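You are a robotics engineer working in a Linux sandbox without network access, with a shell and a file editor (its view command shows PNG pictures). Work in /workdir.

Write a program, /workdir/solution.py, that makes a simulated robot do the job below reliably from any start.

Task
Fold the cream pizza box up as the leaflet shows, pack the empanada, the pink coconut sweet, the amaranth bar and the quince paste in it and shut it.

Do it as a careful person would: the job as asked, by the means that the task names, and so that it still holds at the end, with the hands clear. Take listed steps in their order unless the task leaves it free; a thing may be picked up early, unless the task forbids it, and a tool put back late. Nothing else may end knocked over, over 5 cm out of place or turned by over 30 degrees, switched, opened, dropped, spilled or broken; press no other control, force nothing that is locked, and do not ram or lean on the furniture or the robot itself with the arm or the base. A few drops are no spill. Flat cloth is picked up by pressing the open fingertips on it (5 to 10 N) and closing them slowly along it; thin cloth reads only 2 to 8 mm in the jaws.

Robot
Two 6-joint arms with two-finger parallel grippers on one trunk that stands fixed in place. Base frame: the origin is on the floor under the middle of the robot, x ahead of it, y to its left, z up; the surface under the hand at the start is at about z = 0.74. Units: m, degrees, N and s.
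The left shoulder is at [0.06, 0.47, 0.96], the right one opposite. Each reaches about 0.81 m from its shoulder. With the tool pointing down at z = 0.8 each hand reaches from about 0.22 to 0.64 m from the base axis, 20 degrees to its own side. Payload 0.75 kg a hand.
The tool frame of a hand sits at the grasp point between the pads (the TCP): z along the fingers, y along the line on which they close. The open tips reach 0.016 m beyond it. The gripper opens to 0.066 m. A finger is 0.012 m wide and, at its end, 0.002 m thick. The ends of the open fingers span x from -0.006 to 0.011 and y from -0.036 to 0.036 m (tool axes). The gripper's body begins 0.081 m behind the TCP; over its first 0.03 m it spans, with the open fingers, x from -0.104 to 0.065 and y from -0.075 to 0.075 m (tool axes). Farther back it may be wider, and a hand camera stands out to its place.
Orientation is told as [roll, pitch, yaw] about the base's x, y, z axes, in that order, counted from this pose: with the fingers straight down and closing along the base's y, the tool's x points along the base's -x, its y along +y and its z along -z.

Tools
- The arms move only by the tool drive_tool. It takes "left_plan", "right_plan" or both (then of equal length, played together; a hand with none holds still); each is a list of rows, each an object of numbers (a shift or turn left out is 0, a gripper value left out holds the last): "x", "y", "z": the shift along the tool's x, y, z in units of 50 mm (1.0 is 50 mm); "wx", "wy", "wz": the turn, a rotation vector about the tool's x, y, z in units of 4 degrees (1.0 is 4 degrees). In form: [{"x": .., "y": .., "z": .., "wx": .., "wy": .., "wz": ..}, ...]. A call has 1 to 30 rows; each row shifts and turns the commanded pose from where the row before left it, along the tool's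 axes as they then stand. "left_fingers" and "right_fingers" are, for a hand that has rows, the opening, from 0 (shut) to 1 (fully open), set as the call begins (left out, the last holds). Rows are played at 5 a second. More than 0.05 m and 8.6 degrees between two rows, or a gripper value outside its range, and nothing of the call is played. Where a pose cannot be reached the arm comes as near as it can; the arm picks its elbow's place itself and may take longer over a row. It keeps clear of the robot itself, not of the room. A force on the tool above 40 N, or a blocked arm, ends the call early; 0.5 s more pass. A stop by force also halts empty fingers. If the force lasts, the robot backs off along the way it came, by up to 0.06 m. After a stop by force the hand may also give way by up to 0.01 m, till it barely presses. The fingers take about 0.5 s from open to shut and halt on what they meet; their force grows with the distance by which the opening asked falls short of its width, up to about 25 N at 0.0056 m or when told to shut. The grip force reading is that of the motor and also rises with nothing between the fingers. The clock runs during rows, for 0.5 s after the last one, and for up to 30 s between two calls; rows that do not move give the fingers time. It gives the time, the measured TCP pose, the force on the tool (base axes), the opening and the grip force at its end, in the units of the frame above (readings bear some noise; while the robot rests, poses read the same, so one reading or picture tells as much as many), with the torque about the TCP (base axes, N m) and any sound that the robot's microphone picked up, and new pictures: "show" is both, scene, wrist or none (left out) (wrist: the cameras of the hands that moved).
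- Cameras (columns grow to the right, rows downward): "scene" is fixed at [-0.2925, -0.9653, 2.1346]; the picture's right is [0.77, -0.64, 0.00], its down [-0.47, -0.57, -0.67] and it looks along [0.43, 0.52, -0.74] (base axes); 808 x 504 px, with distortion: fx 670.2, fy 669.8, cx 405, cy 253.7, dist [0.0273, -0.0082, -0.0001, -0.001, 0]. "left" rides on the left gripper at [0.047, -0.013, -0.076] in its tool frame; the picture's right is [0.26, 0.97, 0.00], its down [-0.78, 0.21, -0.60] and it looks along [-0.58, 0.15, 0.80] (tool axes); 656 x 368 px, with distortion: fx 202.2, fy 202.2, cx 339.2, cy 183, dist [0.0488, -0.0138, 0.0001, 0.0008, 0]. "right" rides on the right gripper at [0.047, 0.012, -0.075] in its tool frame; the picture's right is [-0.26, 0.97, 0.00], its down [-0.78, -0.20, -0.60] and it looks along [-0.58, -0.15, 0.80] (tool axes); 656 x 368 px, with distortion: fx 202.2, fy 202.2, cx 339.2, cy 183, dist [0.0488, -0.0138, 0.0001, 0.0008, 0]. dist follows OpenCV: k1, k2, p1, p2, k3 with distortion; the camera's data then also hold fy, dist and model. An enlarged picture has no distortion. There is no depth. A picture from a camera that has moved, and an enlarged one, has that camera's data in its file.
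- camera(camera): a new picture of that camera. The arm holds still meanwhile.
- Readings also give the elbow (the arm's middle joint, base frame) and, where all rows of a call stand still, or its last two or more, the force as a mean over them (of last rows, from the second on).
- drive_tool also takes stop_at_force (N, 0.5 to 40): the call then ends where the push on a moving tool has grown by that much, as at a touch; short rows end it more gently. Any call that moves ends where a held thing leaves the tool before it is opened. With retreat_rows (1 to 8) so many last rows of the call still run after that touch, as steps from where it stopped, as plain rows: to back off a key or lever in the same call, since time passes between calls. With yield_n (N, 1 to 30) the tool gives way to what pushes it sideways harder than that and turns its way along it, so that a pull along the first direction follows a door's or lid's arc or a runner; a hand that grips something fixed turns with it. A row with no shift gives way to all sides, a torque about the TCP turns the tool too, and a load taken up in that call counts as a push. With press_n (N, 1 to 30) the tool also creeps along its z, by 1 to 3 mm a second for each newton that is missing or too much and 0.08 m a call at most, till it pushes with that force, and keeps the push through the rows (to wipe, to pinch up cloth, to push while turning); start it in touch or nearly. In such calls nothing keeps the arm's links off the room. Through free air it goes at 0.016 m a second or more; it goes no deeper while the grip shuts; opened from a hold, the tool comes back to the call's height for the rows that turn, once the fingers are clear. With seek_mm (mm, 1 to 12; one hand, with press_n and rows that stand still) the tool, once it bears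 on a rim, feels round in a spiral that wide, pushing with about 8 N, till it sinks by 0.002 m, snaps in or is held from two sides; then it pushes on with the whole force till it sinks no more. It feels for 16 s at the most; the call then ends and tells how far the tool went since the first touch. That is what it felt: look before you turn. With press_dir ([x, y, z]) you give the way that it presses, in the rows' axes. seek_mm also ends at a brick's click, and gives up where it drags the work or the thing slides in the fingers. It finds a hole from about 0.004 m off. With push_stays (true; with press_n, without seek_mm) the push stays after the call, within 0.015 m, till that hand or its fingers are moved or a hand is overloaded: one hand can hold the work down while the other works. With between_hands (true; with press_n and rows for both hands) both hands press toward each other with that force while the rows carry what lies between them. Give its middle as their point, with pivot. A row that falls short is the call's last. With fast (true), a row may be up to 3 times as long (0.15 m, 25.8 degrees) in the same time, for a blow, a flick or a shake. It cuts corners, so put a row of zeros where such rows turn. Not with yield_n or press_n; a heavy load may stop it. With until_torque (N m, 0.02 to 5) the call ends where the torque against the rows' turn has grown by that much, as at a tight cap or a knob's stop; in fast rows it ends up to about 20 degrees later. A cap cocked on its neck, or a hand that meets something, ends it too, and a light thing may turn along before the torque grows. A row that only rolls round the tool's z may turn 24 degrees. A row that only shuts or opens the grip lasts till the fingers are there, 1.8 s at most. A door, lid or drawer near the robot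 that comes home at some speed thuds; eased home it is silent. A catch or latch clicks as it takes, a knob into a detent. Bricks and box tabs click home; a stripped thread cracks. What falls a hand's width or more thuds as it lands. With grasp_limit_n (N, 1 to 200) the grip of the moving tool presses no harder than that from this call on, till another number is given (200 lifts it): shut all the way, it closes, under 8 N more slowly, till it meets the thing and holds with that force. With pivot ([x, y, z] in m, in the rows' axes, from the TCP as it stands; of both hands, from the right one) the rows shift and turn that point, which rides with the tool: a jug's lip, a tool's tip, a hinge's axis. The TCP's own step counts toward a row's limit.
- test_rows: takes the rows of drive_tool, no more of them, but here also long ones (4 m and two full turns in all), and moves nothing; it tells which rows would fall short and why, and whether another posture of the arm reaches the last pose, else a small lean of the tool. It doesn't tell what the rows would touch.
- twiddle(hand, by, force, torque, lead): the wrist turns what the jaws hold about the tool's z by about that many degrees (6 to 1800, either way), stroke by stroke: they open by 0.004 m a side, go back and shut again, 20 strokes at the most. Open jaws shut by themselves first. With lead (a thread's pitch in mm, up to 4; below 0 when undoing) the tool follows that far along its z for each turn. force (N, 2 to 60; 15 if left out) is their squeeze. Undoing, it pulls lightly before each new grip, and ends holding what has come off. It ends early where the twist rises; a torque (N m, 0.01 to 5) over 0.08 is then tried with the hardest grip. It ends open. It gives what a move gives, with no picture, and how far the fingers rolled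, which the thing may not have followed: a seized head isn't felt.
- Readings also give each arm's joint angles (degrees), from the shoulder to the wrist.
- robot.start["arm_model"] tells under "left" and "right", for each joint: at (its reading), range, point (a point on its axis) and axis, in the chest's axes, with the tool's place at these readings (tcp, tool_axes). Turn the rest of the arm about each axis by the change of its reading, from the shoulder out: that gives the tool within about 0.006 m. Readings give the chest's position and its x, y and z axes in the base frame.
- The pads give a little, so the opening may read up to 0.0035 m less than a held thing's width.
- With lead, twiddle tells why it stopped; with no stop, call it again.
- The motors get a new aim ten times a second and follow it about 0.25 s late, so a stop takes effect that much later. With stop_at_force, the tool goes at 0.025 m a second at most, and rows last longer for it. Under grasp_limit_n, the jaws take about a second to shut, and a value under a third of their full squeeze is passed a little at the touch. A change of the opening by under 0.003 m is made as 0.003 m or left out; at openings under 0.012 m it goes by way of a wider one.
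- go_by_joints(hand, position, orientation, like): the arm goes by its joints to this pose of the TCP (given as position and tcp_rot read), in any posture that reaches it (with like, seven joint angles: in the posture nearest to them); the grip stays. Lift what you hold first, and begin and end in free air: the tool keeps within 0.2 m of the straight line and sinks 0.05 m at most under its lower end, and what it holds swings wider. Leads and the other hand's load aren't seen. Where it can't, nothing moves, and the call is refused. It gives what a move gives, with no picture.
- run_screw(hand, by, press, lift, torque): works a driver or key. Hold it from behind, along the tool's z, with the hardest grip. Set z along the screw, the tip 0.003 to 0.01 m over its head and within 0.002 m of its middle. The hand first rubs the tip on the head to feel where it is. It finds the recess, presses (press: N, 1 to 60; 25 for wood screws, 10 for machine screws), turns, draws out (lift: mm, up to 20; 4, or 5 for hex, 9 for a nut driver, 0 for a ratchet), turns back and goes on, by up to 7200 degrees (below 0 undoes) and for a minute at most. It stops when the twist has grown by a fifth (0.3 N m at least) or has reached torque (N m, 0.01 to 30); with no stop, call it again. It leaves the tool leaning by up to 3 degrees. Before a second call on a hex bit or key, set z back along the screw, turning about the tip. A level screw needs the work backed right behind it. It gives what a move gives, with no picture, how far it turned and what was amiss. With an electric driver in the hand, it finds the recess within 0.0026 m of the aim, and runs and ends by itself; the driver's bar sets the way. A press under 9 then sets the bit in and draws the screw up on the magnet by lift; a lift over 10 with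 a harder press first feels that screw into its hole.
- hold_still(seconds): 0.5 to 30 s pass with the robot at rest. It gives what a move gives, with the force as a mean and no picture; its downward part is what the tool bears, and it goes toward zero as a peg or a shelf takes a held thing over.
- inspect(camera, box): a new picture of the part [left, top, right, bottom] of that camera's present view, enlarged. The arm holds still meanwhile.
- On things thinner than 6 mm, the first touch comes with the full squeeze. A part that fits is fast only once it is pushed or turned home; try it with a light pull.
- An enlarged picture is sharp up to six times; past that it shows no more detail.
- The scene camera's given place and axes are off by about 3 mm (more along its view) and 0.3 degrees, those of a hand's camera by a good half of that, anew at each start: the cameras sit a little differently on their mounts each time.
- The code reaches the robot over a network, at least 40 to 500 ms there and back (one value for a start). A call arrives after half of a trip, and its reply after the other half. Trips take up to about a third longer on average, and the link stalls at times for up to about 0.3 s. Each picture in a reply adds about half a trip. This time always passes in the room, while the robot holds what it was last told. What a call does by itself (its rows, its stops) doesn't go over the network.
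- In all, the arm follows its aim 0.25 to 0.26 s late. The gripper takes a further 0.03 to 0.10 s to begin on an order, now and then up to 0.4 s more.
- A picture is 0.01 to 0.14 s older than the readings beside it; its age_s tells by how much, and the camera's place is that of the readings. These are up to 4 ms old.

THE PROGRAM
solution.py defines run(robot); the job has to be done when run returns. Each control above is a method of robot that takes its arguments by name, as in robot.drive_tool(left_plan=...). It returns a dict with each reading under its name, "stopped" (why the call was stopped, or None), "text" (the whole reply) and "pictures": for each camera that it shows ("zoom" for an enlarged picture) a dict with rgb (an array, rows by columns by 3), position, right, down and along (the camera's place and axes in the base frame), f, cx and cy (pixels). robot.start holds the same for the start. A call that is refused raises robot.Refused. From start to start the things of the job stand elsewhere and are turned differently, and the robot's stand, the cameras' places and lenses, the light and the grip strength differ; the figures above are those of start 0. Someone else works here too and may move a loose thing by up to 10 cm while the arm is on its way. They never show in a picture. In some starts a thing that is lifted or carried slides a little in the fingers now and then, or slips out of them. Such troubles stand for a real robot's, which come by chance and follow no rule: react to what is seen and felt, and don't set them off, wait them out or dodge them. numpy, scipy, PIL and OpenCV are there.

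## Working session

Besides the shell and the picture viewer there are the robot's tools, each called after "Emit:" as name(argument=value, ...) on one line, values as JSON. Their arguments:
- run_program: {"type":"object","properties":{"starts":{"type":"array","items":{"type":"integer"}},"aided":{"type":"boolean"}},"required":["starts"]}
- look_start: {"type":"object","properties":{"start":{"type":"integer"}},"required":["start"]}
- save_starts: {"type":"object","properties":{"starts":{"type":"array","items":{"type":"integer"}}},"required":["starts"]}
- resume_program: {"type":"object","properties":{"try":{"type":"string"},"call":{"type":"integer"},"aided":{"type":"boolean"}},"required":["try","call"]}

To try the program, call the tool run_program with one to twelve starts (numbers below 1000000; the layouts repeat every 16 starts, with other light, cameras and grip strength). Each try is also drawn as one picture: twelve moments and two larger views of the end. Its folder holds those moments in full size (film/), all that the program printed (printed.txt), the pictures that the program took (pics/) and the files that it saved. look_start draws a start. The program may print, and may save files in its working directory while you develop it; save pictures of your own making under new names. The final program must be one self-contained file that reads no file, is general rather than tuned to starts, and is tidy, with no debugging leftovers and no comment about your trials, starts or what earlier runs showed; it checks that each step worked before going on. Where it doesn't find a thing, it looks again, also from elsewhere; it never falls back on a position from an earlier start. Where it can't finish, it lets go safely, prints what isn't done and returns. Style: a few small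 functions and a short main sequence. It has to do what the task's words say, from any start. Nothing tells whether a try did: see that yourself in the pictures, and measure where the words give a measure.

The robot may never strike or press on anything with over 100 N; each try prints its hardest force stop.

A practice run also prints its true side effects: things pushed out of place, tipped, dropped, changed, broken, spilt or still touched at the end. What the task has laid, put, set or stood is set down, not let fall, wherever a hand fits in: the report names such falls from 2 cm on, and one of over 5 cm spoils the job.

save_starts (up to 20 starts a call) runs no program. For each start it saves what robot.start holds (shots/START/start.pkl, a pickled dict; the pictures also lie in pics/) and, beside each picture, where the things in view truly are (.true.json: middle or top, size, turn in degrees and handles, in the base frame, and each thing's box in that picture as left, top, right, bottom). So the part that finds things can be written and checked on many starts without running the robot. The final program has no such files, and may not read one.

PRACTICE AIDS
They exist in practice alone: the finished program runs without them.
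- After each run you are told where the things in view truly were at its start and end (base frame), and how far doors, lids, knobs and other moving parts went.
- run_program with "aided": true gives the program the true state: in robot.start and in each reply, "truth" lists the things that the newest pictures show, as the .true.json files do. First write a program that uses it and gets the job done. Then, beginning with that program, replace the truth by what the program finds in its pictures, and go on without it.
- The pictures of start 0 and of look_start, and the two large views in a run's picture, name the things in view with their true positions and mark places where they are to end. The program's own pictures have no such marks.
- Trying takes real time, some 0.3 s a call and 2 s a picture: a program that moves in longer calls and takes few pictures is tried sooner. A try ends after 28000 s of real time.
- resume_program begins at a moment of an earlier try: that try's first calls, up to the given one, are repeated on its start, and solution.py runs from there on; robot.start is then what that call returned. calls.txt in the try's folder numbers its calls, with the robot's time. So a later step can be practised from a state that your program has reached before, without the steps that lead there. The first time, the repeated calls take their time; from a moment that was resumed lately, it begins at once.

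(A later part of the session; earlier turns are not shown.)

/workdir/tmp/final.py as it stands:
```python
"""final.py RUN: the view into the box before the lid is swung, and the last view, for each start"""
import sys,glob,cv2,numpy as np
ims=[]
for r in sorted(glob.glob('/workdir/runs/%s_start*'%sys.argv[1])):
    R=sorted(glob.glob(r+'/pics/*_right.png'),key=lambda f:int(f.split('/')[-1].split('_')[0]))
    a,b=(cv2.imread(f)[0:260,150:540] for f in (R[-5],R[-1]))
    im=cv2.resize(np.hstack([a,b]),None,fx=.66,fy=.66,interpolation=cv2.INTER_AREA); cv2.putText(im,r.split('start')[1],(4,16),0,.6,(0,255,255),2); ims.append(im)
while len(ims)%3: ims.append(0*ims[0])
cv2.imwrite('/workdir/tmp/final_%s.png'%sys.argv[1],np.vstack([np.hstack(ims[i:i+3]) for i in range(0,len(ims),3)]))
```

View /workdir/runs/088_start240/film.png

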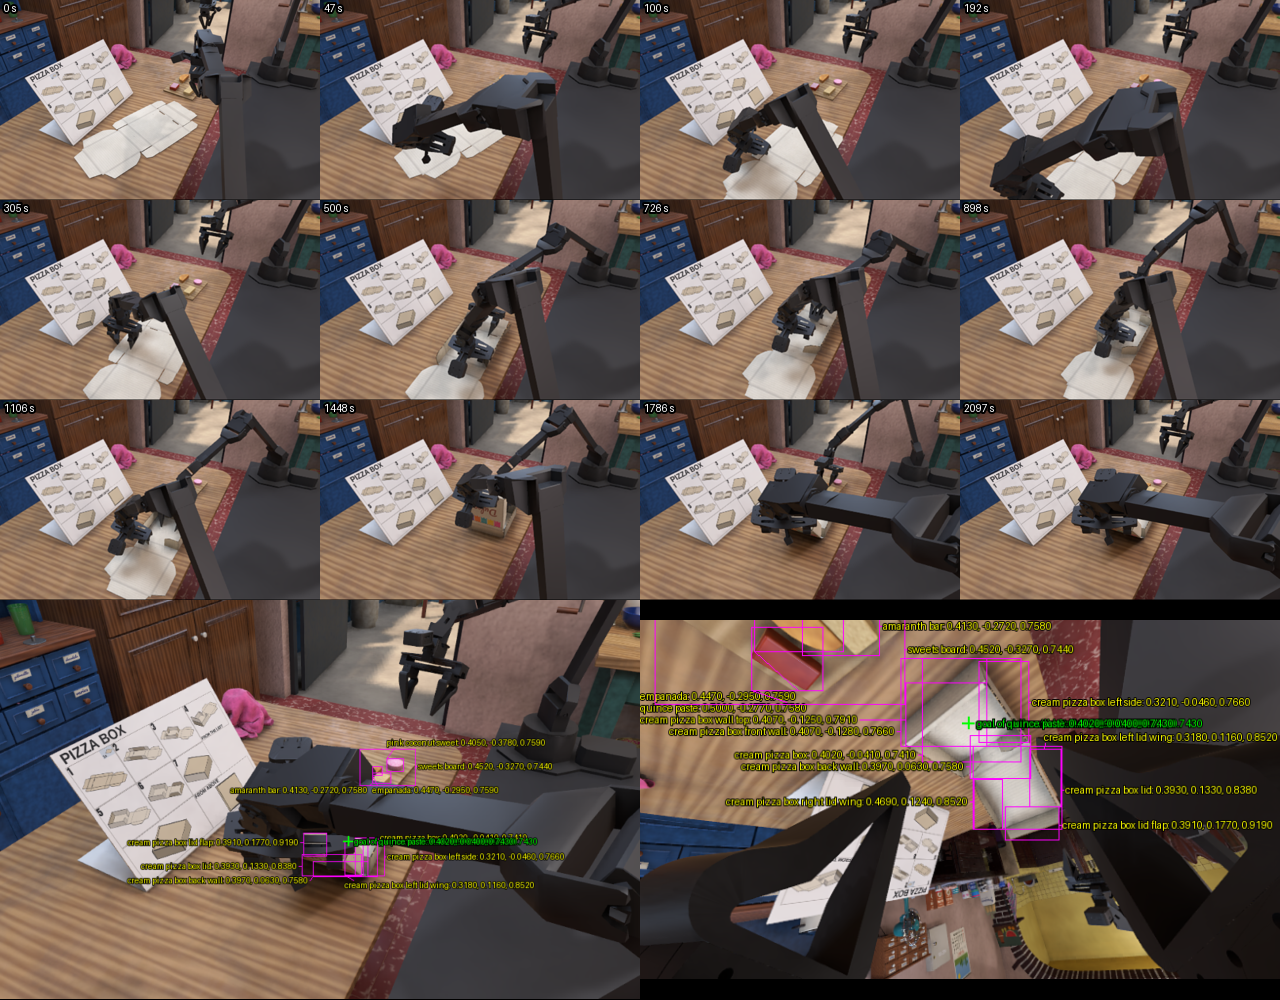

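```bash
cd /workdir && md5sum solution.py tmp/solution_088.py && wc -l src/*.py && cat src/8_main.py && cat src/7_food.py
```

```text
d4db7f8893ad655260056a1d08a080d2  solution.py
d4db7f8893ad655260056a1d08a080d2  tmp/solution_088.py
  102 src/1_base.py
  187 src/2_arm.py
   59 src/3_view.py
  257 src/4_box.py
  154 src/5_look.py
  434 src/6_fold.py
  214 src/7_food.py
  187 src/8_main.py
  159 src/dev.py
   20 src/x_crimp.py
   22 src/x_drag.py
   27 src/x_hold.py
   13 src/x_lid.py
   11 src/x_seat.py
    1 src/x_stop.py
 1847 total
# ---------------------------------------------------------------- the steps

SIDES_PLACE, FRONT_PLACE, ROLL_PLACE, LID_PLACE = on_table(400, 125), on_table(385, 45), on_table(385, 20), on_table(395, -45)


def bend(box, name, least, action, tries=3):
    """Work on a panel until it is seen to stand at the least angle; action is told how often it has failed."""
    for failures in range(tries):
        if box[name] >= least:
            return
        box.working = [name]
        action(failures)
    require(box[name] >= least, f'the {name} does not stay folded')


def calibrate_left(left, right, box):
    park(right)
    calibrate(left, box, 30, 4)
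    bring(left, box, SIDES_PLACE, (25, 8))
    calibrate(left, box, 30)


def calibrate_right(left, right, box):
    bring(left, box, SIDES_PLACE)
    park(left)
    calibrate(right, box, 0.7)
    right.calibrated, before = False, box.copy()
    require(look(left, box) and gap(box.T, before.T)[0] < 6, 'the blank has been moved')
    right.calibrated = True
    box.adopt(before)


def fold_sides(left, right, box):
    bring(left, box, SIDES_PLACE)
    park(right)
    bend(box, 'right side', 8, lambda again: crimp(left, box, 'right side', again, 1, 55))
    bend(box, 'left side', 8, lambda again: crimp(left, box, 'left side', again, -1, 30))
    bring(left, box, SIDES_PLACE, (13, 4))
    left.travel(post(box.T, -20, 130, 100, 90, 10, -90))
    hold(right, box, -65, 22)
    bend(box, 'left side', 74, lambda again: sweep(left, box, 'left side', -1, 139 + 4 * again, 25, 58, 8, 8))
    bend(box, 'right side', 74, lambda again: sweep(left, box, 'right side', 1, 139 + 4 * again, 25, 60, 15, -17))
    for wall in ('left', 'right'):
        bend(box, f'{wall} back ear', 50, lambda _: turn_ear(left, box, wall, 135, 38))


def fold_front_ears(left, right, box):
    bring(left, box, FRONT_PLACE)
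    hold(left, box, 42, 15)
    for wall in ('left', 'right'):
        box.expect(f'{wall} back ear', 68, 6)
    bend(box, 'inner wall', 22, lambda again: crimp(right, box, 'inner wall', again, -1, most=38, pitch=13), 6)
    for wall in ('left', 'right'):
        bend(box, f'{wall} front ear', 68, lambda again: turn_ear(right, box, wall, 135 + 5 * again, 42))
        nudge(right, box, wall)
    hold(left, box, 42, 24, 24)
    bend(box, 'inner wall', 68, lambda _: curl_front(right, box))


def fold_front(left, right, box):
    if clicked(left):
        return
    bring(left, box, ROLL_PLACE)
    hold(left, box, 42, 24, 24)
    try:
        roll_front(right, box)
        press_front(left, right, box)
    finally:
        for name, angle in (LOCKED if clicked(left) else SPRUNG).items():
            box.expect(name, angle, *((0.7, 0) if clicked(left) else (6, 2)))


def fold_back_ears(left, right, box):
    bring(left, box, ROLL_PLACE, (20, 6))
    left.travel(post(box.T, -40, 160, 100, 90, 20), 90)
    hold(right, box, -8, 20, lean=32)
    for wall in ('left', 'right'):
        bend(box, f'{wall} back ear', 82, lambda again: pinch_ear(left, box, wall, 150 + 5 * again))


def fold_lid_panels(left, right, box):
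    bring(left, box, LID_PLACE)
    park(right)
    bend(box, 'right wing', 8, lambda again: crimp(left, box, 'right wing', again, 1, 240))
    bend(box, 'flap', 8, lambda again: crimp(left, box, 'flap', again, 1))
    bend(box, 'left wing', 8, lambda again: crimp(left, box, 'left wing', again, -1, 240))
    bring(left, box, LID_PLACE, (13, 4))
    left.travel(post(box.T, 0, 300, 100, 90, 10))
    hold(right, box, 146, 27, 66, 33)
    bend(box, 'left wing', 89, lambda again: sweep(left, box, 'left wing', 1, 155 + 5 * again, 5, 248, 8, 4))
    bend(box, 'right wing', 89, lambda again: sweep(left, box, 'right wing', -1, 149 + 5 * again, 5, 245, 15, -15))
    bend(box, 'flap', 48, lambda again: sweep(left, box, 'flap', 1, 104 + 5 * again, 10))
    left.travel(post(box.T, 0, 300, 100, 90, 10))


def open_lid(left, right, box):
    if box['back wall'] < 5:
        bring(left, box, LID_PLACE, (18, 6))
        left.travel(post(box.T, 0, 300, 100, 90, 10))
    hold(right, box, 10, 15, lean=28)
    bend(box, 'back wall', 14, lambda _: lift_lid(left, box))
    bend(box, 'back wall', 35, lambda _: prop_lid(left, box))
    inspect(right, box)


def pack(left, right, box):
    park(left)
    right.travel(post(box.T, 0, -70, 150, -90, 18, 90), grip=66)
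    inspect(right, box)
    if not box.contents:
        bring(right, box, LID_PLACE, (30, 10))
    for food in FOODS:
        if food.name not in box.contents:
            pack_one(right, box, food)
    for food in missing(right, box, FOODS):
        pack_one(right, box, food)


def check_lid(arm, box):
    """Take the hand off the lid and see that it stays down and hides the food."""
    arm.move(up(arm.T, 120), step=12)
    for name, angle in SHUT.items():
        box.expect(name, angle, 4)
    arm.wait(10)
    inspect(arm, box)
    view = arm.view()
    hidden = sum(not packed(view, box, food) for food in FOODS) > 2
    require(hidden and box['back wall'] > 82 and box['back wall'] + box['lid'] > 175, 'the lid does not stay shut')


def shut(left, right, box):
    box.working = ['back wall', 'lid']
    try:
        if box['back wall'] + box['lid'] < 150:
            swing_lid(left, right, box)
            tuck_lid(left, right, box)
        else:
            hold(right, box, -45, 8, z=52)
        check_lid(right, box)
    except Mishap:
        for name, angle in AJAR.items():
            box.expect(name, angle, 1, 0.5)
        raise


STEPS = [(calibrate_left, 'bringing the blank within reach'), (calibrate_right, 'calibrating both arms'),
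         (fold_sides, 'the side walls and back ears'), (fold_front_ears, 'the front ears'), (fold_front, 'the front wall'),
         (fold_back_ears, 'squaring the back ears'), (fold_lid_panels, 'the wings and the flap'), (open_lid, 'the back wall'),
         (pack, 'packing'), (shut, 'shutting the lid')]


def withdraw(left, right):
    """Let go, draw both hands back along their fingers and park them."""
    for arm in (left, right):
        with suppress(Mishap):
            arm.move(arm.T, grip=arm.width + 20, limit=200, rest=2)
            arm.move(arm.T @ pose([0, 0, -50]), step=10)
    for arm in (left, right):
        with suppress(Mishap):
            park(arm)


def attempt(step, left, right, box):
    """Do a step; after a mishap let go, look afresh and try again."""
    for failures in range(4):
        try:
            if failures and step is not calibrate_left:
                find(left, box)
            step(left, right, box)
            return True
        except (Mishap, np.linalg.LinAlgError) as mishap:
            print(f'{step.__name__}: {mishap}')
            withdraw(left, right)
    return False


def run(robot):
    left, right = Arm(robot, 'left'), Arm(robot, 'right')
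    left.other, right.other = right, left
    box = Box(on_table(430, 100))
    for done, (step, _) in enumerate(STEPS):
        if not attempt(step, left, right, box):
            return print('Not done: ' + '; '.join(words for _, words in STEPS[done:]))
    withdraw(left, right)
    print('The box is folded, packed and shut.')


# ---------------------------------------------------------------- the food

def oblong(length, width):
    return np.array([(1, 1), (-1, 1), (-1, -1), (1, -1)]) * [length / 2, width / 2]


def arc(radii, span, y=0):
    return np.array([cs(angle) * radii + [0, y] for angle in range(0, span + 1, 15)])


# A tint is (red - green, green - blue) / red. Where the quince paste mirrors a lamp it is as pink as the sweet,
# and only its dark rim tells them apart.
TINTS = {'brown': [(0.19, 0.32), (0.28, 0.3), (0.33, 0.34)], 'yellow': [(0.11, 0.22), (0.16, 0.245)],
         'red': [(0.2, -0.11), (0.28, -0.15), (0.3, -0.06), (0.38, -0.04), (0.46, -0.02), (0.54, 0.02), (0.66, 0.07)],
         'wood and card': [(0.14, 0.17), (0.18, 0.19), (0.24, 0.19), (0.04, 0.05), (0.1, 0.1)]}
# Plain is the score of a plain sighting. The place is in the box; the hand's lean keeps it within reach.
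Food = namedtuple('Food', 'name top symmetry colour dark plain place lean')
FOODS = [Food('empanada', arc([39.5, 37], 180, -18.5), 360, 'brown', None, 0.45, (-31, 35), 18),
         Food('amaranth bar', oblong(70, 36), 180, 'yellow', None, 0.25, (32, 38), 18),
         Food('pink coconut sweet', arc([23, 23], 345), 1, 'red', False, 0.55, (-27, -38), 8),
         Food('quince paste', oblong(50, 36), 180, 'red', True, 0.6, (32, -38), 8)]
BOARD = 9
# Postures for looking over the table and into the box, as arguments of post().
OVER_TABLE = [(350, -290, 210, 180, 10, 0), (470, -290, 190, 180, 10, 0), (400, -200, 170, -90, 18, 90),
              (340, -260, 200, -60, 8, -40)]
OVER_BOX = [(0, -45, 130, -90, 0, 90), (35, -35, 90, -90, 8, 90), (-30, 0, 110, -90, 18, 90)]


def mismatch(colour, clipped, brightest, tint):
    """How far colours are from a tint, once their over-exposed channels are restored to suit it."""
    shade = np.array([1, 1 - tint[0], 1 - sum(tint)])
    level = np.minimum((colour / shade).max(-1), brightest)
    colour = np.maximum(colour, clipped * level[..., None] * shade)
    return ((-np.diff(colour) / (colour[..., :1] + 2) - tint) ** 2).sum(-1)


def likeness(view, food, ground):
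    """For points of a 2 mm grid, the chance that the picture shows this food there."""
    pixels = view.project(ground)
    seen = view.sample(view.clear, pixels) * (apply(inv(view.T), ground)[..., 2] > 25) * (ground[..., 0] > 250)
    colour, raw = (view.sample(cv2.GaussianBlur(image, (0, 0), 1), pixels) for image in (view.rgb, view.raw))
    light, near = cv2.blur(seen * colour[..., 0], (45, 45)) / (cv2.blur(seen, (45, 45)) + 0.01), {}
    for name, tints in TINTS.items():
        brightest = light * (1.14 if name == 'wood and card' else 1.5)
        near[name] = np.exp(-np.min([mismatch(colour, raw > 247, brightest, tint) for tint in tints], axis=0) / 0.0015)
    chance = seen * near[food.colour] / (sum(near.values()) + 1e-4)
    if food.dark is not None:
        chance *= (cv2.blur(chance * (colour[..., 1] < 0.53 * colour[..., 0]), (25, 25)) > 0.02) == food.dark
    return chance.astype(np.float32)


def spot(view, food, near, reach):
    """How plainly the food is seen within reach of a point and on its level, and the pose of its underside."""
    steps = np.arange(-reach - 50, reach + 51, 2.0)
    table = likeness(view, food, np.stack([*np.meshgrid(steps, steps), np.full((len(steps),) * 2, 14)], -1) + near)
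    fits = []
    for yaw in range(0, food.symmetry, 4):
        corners = np.round(8 * food.top @ turn(Z, yaw)[:2, :2].T + 400).astype(np.int32)
        shape = cv2.fillConvexPoly(np.zeros((51, 51), np.uint8), corners, 1, shift=4)
        around = cv2.dilate(shape, np.ones((13, 13))) - shape
        template = shape / shape.sum() - 1.5 * around / around.sum()
        _, best, _, cell = cv2.minMaxLoc(cv2.matchTemplate(table, template.astype(np.float32), cv2.TM_CCORR))
        fits.append((best, 2 * cell[0] - reach, 2 * cell[1] - reach, yaw))
    best, x, y, yaw = max(fits)
    return best, pose(near + [x, y, 0], turn(Z, yaw))


def locate(view, food, near, reach):
    """The food's pose, if it is fairly well seen just where it was expected or plainly seen within reach of that."""
    score, T = spot(view, food, near, 24)
    if score > 0.6 * food.plain and np.linalg.norm(T[:3, 3] - near) < 12:
        return T
    score, T = spot(view, food, near, reach)
    return T if score > food.plain else None


def grasp(food, T, ahead):
    """Tool pose that takes the food across its width, with the camera looking roughly along a bearing."""
    turns = 90 if food.symmetry == 1 else 180
    look = turns * round((ahead - heading(T)) / turns)
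    return post(T, 0, 0, 4.5, look + 180, food.lean, look)


def hover(arm, box, food):
    """Find the food and stop above it, where it is seen to lie still; give its pose, or None."""
    for lookout in 2 * ([post(on_table(0, 0), *each) for each in OVER_TABLE] + [post(box.T, *each) for each in OVER_BOX]):
        arm.travel(lookout, 130, grip=66)
        T, ahead = locate(arm.view(), food, np.array([450, -210, TABLE + BOARD]), 280), 30
        if T is not None and gap(T, box.T)[0] < 165:
            ahead = heading(box.T) + 90
        for _ in range(3):
            if T is None:
                break
            goal = grasp(food, T, ahead)
            arm.travel(up(goal, 55), 90)
            T, ahead = locate(arm.view(), food, T[:3, 3], 120), heading(-goal)
            if T is not None and gap(grasp(food, T, ahead), goal)[0] < 15:
                return T
    return None


def holding(arm):
    return 12 < arm.width < 58


def take(arm, food, T, margin):
    """Feel with the open fingers for the level that the food lies on and take it gently; give the pose
    in which it was taken, or None if something is under a fingertip."""
    goal = grasp(food, T, heading(-arm.goal))
    arm.move([up(goal, 35), up(goal, 18)], step=8, grip=np.ptp(food.top[:, 1]) + margin, rest=1)
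    for height in range(14, -11, -4):
        before = arm.T[2, 3]
        arm.move(up(goal, height), rest=1)
        if arm.T[2, 3] > max(before - 1.5, arm.goal[2, 3] + 2):
            break
    if arm.T[2, 3] > goal[2, 3] + 2:
        return arm.move(up(goal, 55), step=8)
    if arm.T[2, 3] < goal[2, 3] - 7:
        goal = up(goal @ pose([-4, 0, 0]), -7.5)
    arm.move(goal, rest=1)
    arm.move(goal, grip=0, limit=4, rest=7)
    arm.move(up(goal, 30), step=8)
    return goal


def set_down(arm, T):
    """Lower the hand, let go and draw back; tell whether it held something till then."""
    arm.move(up(T, 10), step=10)
    arm.move(T, step=3, rest=1)
    held = holding(arm)
    arm.move(T, grip=arm.width + 8, rest=3)
    arm.move([T @ pose([0, 0, -30]), up(T @ pose([0, 0, -30]), 45)], step=10)
    return held


def seat(box, food, z=3, v=None):
    return box.T @ pose([food.place[0], food.place[1] if v is None else v, z], turn(Z, 90))


def put(arm, box, food):
    """Carry the food low, lift it only to pass the front wall, see how it sits in the fingers and set it down."""
    at = lambda z, v=None: grasp(food, seat(box, food, z, v), heading(box.T) + 90)
    inside = food.top[:, 0].max() - 59
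    if confirm(arm, box) and apply(inv(box.T), arm.T[:3, 3])[1] < -140:
        path = [at(39, -145), at(67, -140)]
    else:
        path = [up(arm.goal, at(67)[2, 3] - arm.goal[2, 3])]
    if holding(arm):
        arm.move(path + [at(67, inside), at(47, inside)], step=18)
    if holding(arm):
        require(confirm(arm, box), 'the box is not where it was')
        above = seat(box, food, 47, inside)[:3, 3]
        seen = locate(arm.view(), food, above, 32)
        slip = np.zeros(3) if seen is None else (seen[:3, 3] - above - (arm.T - at(47, inside))[:3, 3]) * [1, 1, 0]
        shift = pose(-unit(slip) * max(np.linalg.norm(slip) - 7, 0))
        arm.move(shift @ at(47), step=18)
        if holding(arm) and set_down(arm, shift @ at(3)):
            box.contents.add(food.name)


def well_placed(box, food, T):
    """Whether food with this pose lies in the box, clear of the wings, the flap and the places of the food to come."""
    outline = lambda top, T: apply(inv(box.T) @ T, np.insert(top, 2, 0, axis=1))[:, :2].astype(np.float32)
    wanted = [outline(1.25 * each.top, seat(box, each)) for each in FOODS if each.name not in box.contents | {food.name}]
    overlap = sum(cv2.intersectConvexConvex(outline(food.top, T), place)[0] for place in wanted)
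    u, v = outline(food.top, T).T
    return np.abs(u).max() < 72 and -72 < v.min() and v.max() < 88 and overlap < 30


def packed(view, box, food):
    T = locate(view, food, seat(box, food)[:3, 3], 110)
    return T is not None and well_placed(box, food, T)


def missing(arm, box, foods):
    """Which of these foods are not seen to be packed from any of several places."""
    for stance in OVER_BOX:
        if foods:
            arm.travel(post(box.T, *stance), grip=66)
            require(confirm(arm, box), 'the box is not where it was')
            view = arm.view()
            foods = [food for food in foods if not packed(view, box, food)]
    return foods


def carry(arm, box, food, taken):
    """Put the food into the box, or else back where it was taken."""
    box.contents.discard(food.name)
    try:
        put(arm, box, food)
    except Mishap:
        if holding(arm):
            arm.travel(up(taken, 30), 90)
            set_down(arm, taken)
        raise


def pack_one(arm, box, food):
    """Move the food until it has been set down in the box and is seen to lie well there, or is seen nowhere else.
    Food that has slipped into the box is taken up again, if the fingers fit round it."""
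    for failures, (margin, lean) in enumerate(zip((24, 24, 24, 14, 10, 10), food.lean - np.array([0, 0, 8, 8, 12, 0]))):
        food = food._replace(lean=lean)
        T = hover(arm, box, food)
        if T is None:
            return require(food.name in box.contents, f'the {food.name} cannot be found')
        if well_placed(box, food, T) and (food.name in box.contents or failures > 4):
            return box.contents.add(food.name)
        taken = take(arm, food, T, margin)
        if taken is not None:
            carry(arm, box, food, taken)
            if food.name in box.contents and not missing(arm, box, [food]):
                return
    raise Mishap(f'the {food.name} is not in the box')
```

```bash
cd /workdir && python3 tmp/final.py 088; ls runs/088_start240; cat runs/088_start240/printed.txt; ls runs/088_start240/pics | tail -120 | tr '\n' ' '
```

```text
calls.txt
film
film.png
pics
printed.txt
solution.py
fold_front_ears: the right hand was stopped
fold_front_ears: the right hand was stopped
pack: the empanada is not in the box
pack: the empanada is not in the box
pack: the empanada is not in the box
pack: the empanada is not in the box
Not done: packing; shutting the lid
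760_left.json 760_left.png 761_right.json 761_right.png 763_left.json 763_left.png 764_right.json 764_right.png 769_left.json 769_left.png 770_right.json 770_right.png 775_right.json 775_right.png 776_left.json 776_left.png 781_left.json 781_left.png 782_right.json 782_right.png 793_left.json 793_left.png 794_right.json 794_right.png 797_left.json 797_left.png 798_right.json 798_right.png 808_left.json 808_left.png 809_right.json 809_right.png 811_right.json 811_right.png 812_left.json 812_left.png 819_right.json 819_right.png 820_left.json 820_left.png 822_right.json 822_right.png 824_right.json 824_right.png 837_right.json 837_right.png 838_left.json 838_left.png 845_right.json 845_right.png 847_right.json 847_right.png 854_right.json 854_right.png 856_right.json 856_right.png 863_right.json 863_right.png 865_right.json 865_right.png 873_right.json 873_right.png 875_right.json 875_right.png 882_right.json 882_right.png 884_right.json 884_right.png 896_left.json 896_left.png 897_right.json 897_right.png 901_right.json 901_right.png 902_left.json 902_left.png 904_right.json 904_right.png 906_right.json 906_right.png 914_right.json 914_right.png 916_right.json 916_right.png 923_right.json 923_right.png 925_right.json 925_right.png 933_right.json 933_right.png 935_right.json 935_right.png 942_right.json 942_right.png 944_right.json 944_right.png 951_right.json 951_right.png 953_right.json 953_right.png 967_left.json 967_left.png 968_right.json 968_right.png 972_right.json 972_right.png 973_left.json 973_left.png 975_right.json 975_right.png 977_right.json 977_right.png 985_right.json 985_right.png 987_right.json 987_right.png 995_right.json 995_right.png 997_right.json 997_right.png 
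```

```bash
cd /workdir && cat > tmp/sheet240.py <<'E'
import cv2, numpy as np, sys
d='runs/088_start240/pics/'
names=['809_right','811_right','819_right','822_right','824_right','837_right','845_right','847_right','854_right']
ims=[]
for n in names:
    im=cv2.imread(d+n+'.png'); cv2.putText(im,n,(5,20),0,0.6,(0,0,255),2); ims.append(im)
cv2.imwrite('tmp/sheet240.png',np.vstack([np.hstack(ims[i:i+3]) for i in (0,3,6)]))
E
python3 tmp/sheet240.py; sed -n '805,870p' runs/088_start240/calls.txt | cut -c1-220
```

```text
805 1600.4 s drive_tool
806 1602.5 s drive_tool
807 1603.7 s drive_tool
808 1609.6 s drive_tool
809 1609.9 s camera
810 1615.6 s drive_tool
811 1616.0 s camera
812 1618.4 s drive_tool
813 1619.8 s drive_tool
814 1621.0 s drive_tool
815 1623.0 s drive_tool
816 1624.3 s drive_tool
817 1630.1 s drive_tool
818 1630.5 s camera
819 1635.5 s drive_tool
820 1635.8 s camera
821 1638.2 s drive_tool
822 1639.5 s drive_tool
823 1640.7 s drive_tool
824 1642.7 s drive_tool
825 1644.1 s drive_tool
826 1646.1 s drive_tool
827 1647.5 s drive_tool
828 1649.6 s drive_tool
829 1651.2 s drive_tool
830 1654.0 s drive_tool
831 1657.3 s drive_tool
832 1657.7 s camera
833 1658.1 s camera
834 1663.8 s drive_tool
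835 1666.6 s drive_tool
836 1667.7 s drive_tool
837 1668.0 s camera
838 1668.5 s camera
839 1675.3 s drive_tool
840 1675.7 s camera
841 1680.9 s drive_tool
842 1681.2 s camera
843 1683.6 s drive_tool
844 1685.0 s drive_tool
845 1686.2 s drive_tool
846 1688.2 s drive_tool
847 1689.4 s drive_tool
848 1694.7 s drive_tool
849 1695.0 s camera
850 1700.1 s drive_tool
851 1700.5 s camera
852 1702.9 s drive_tool
853 1704.1 s drive_tool
854 1705.3 s drive_tool
855 1707.4 s drive_tool
856 1708.7 s drive_tool
857 1714.0 s drive_tool
858 1714.3 s camera
859 1720.2 s drive_tool
860 1720.5 s camera
861 1723.0 s drive_tool
862 1724.2 s drive_tool
863 1725.4 s drive_tool
864 1726.6 s drive_tool
865 1728.8 s drive_tool
866 1730.1 s drive_tool
867 1736.0 s drive_tool
868 1736.3 s camera
869 1742.2 s drive_tool
870 1742.5 s camera
```

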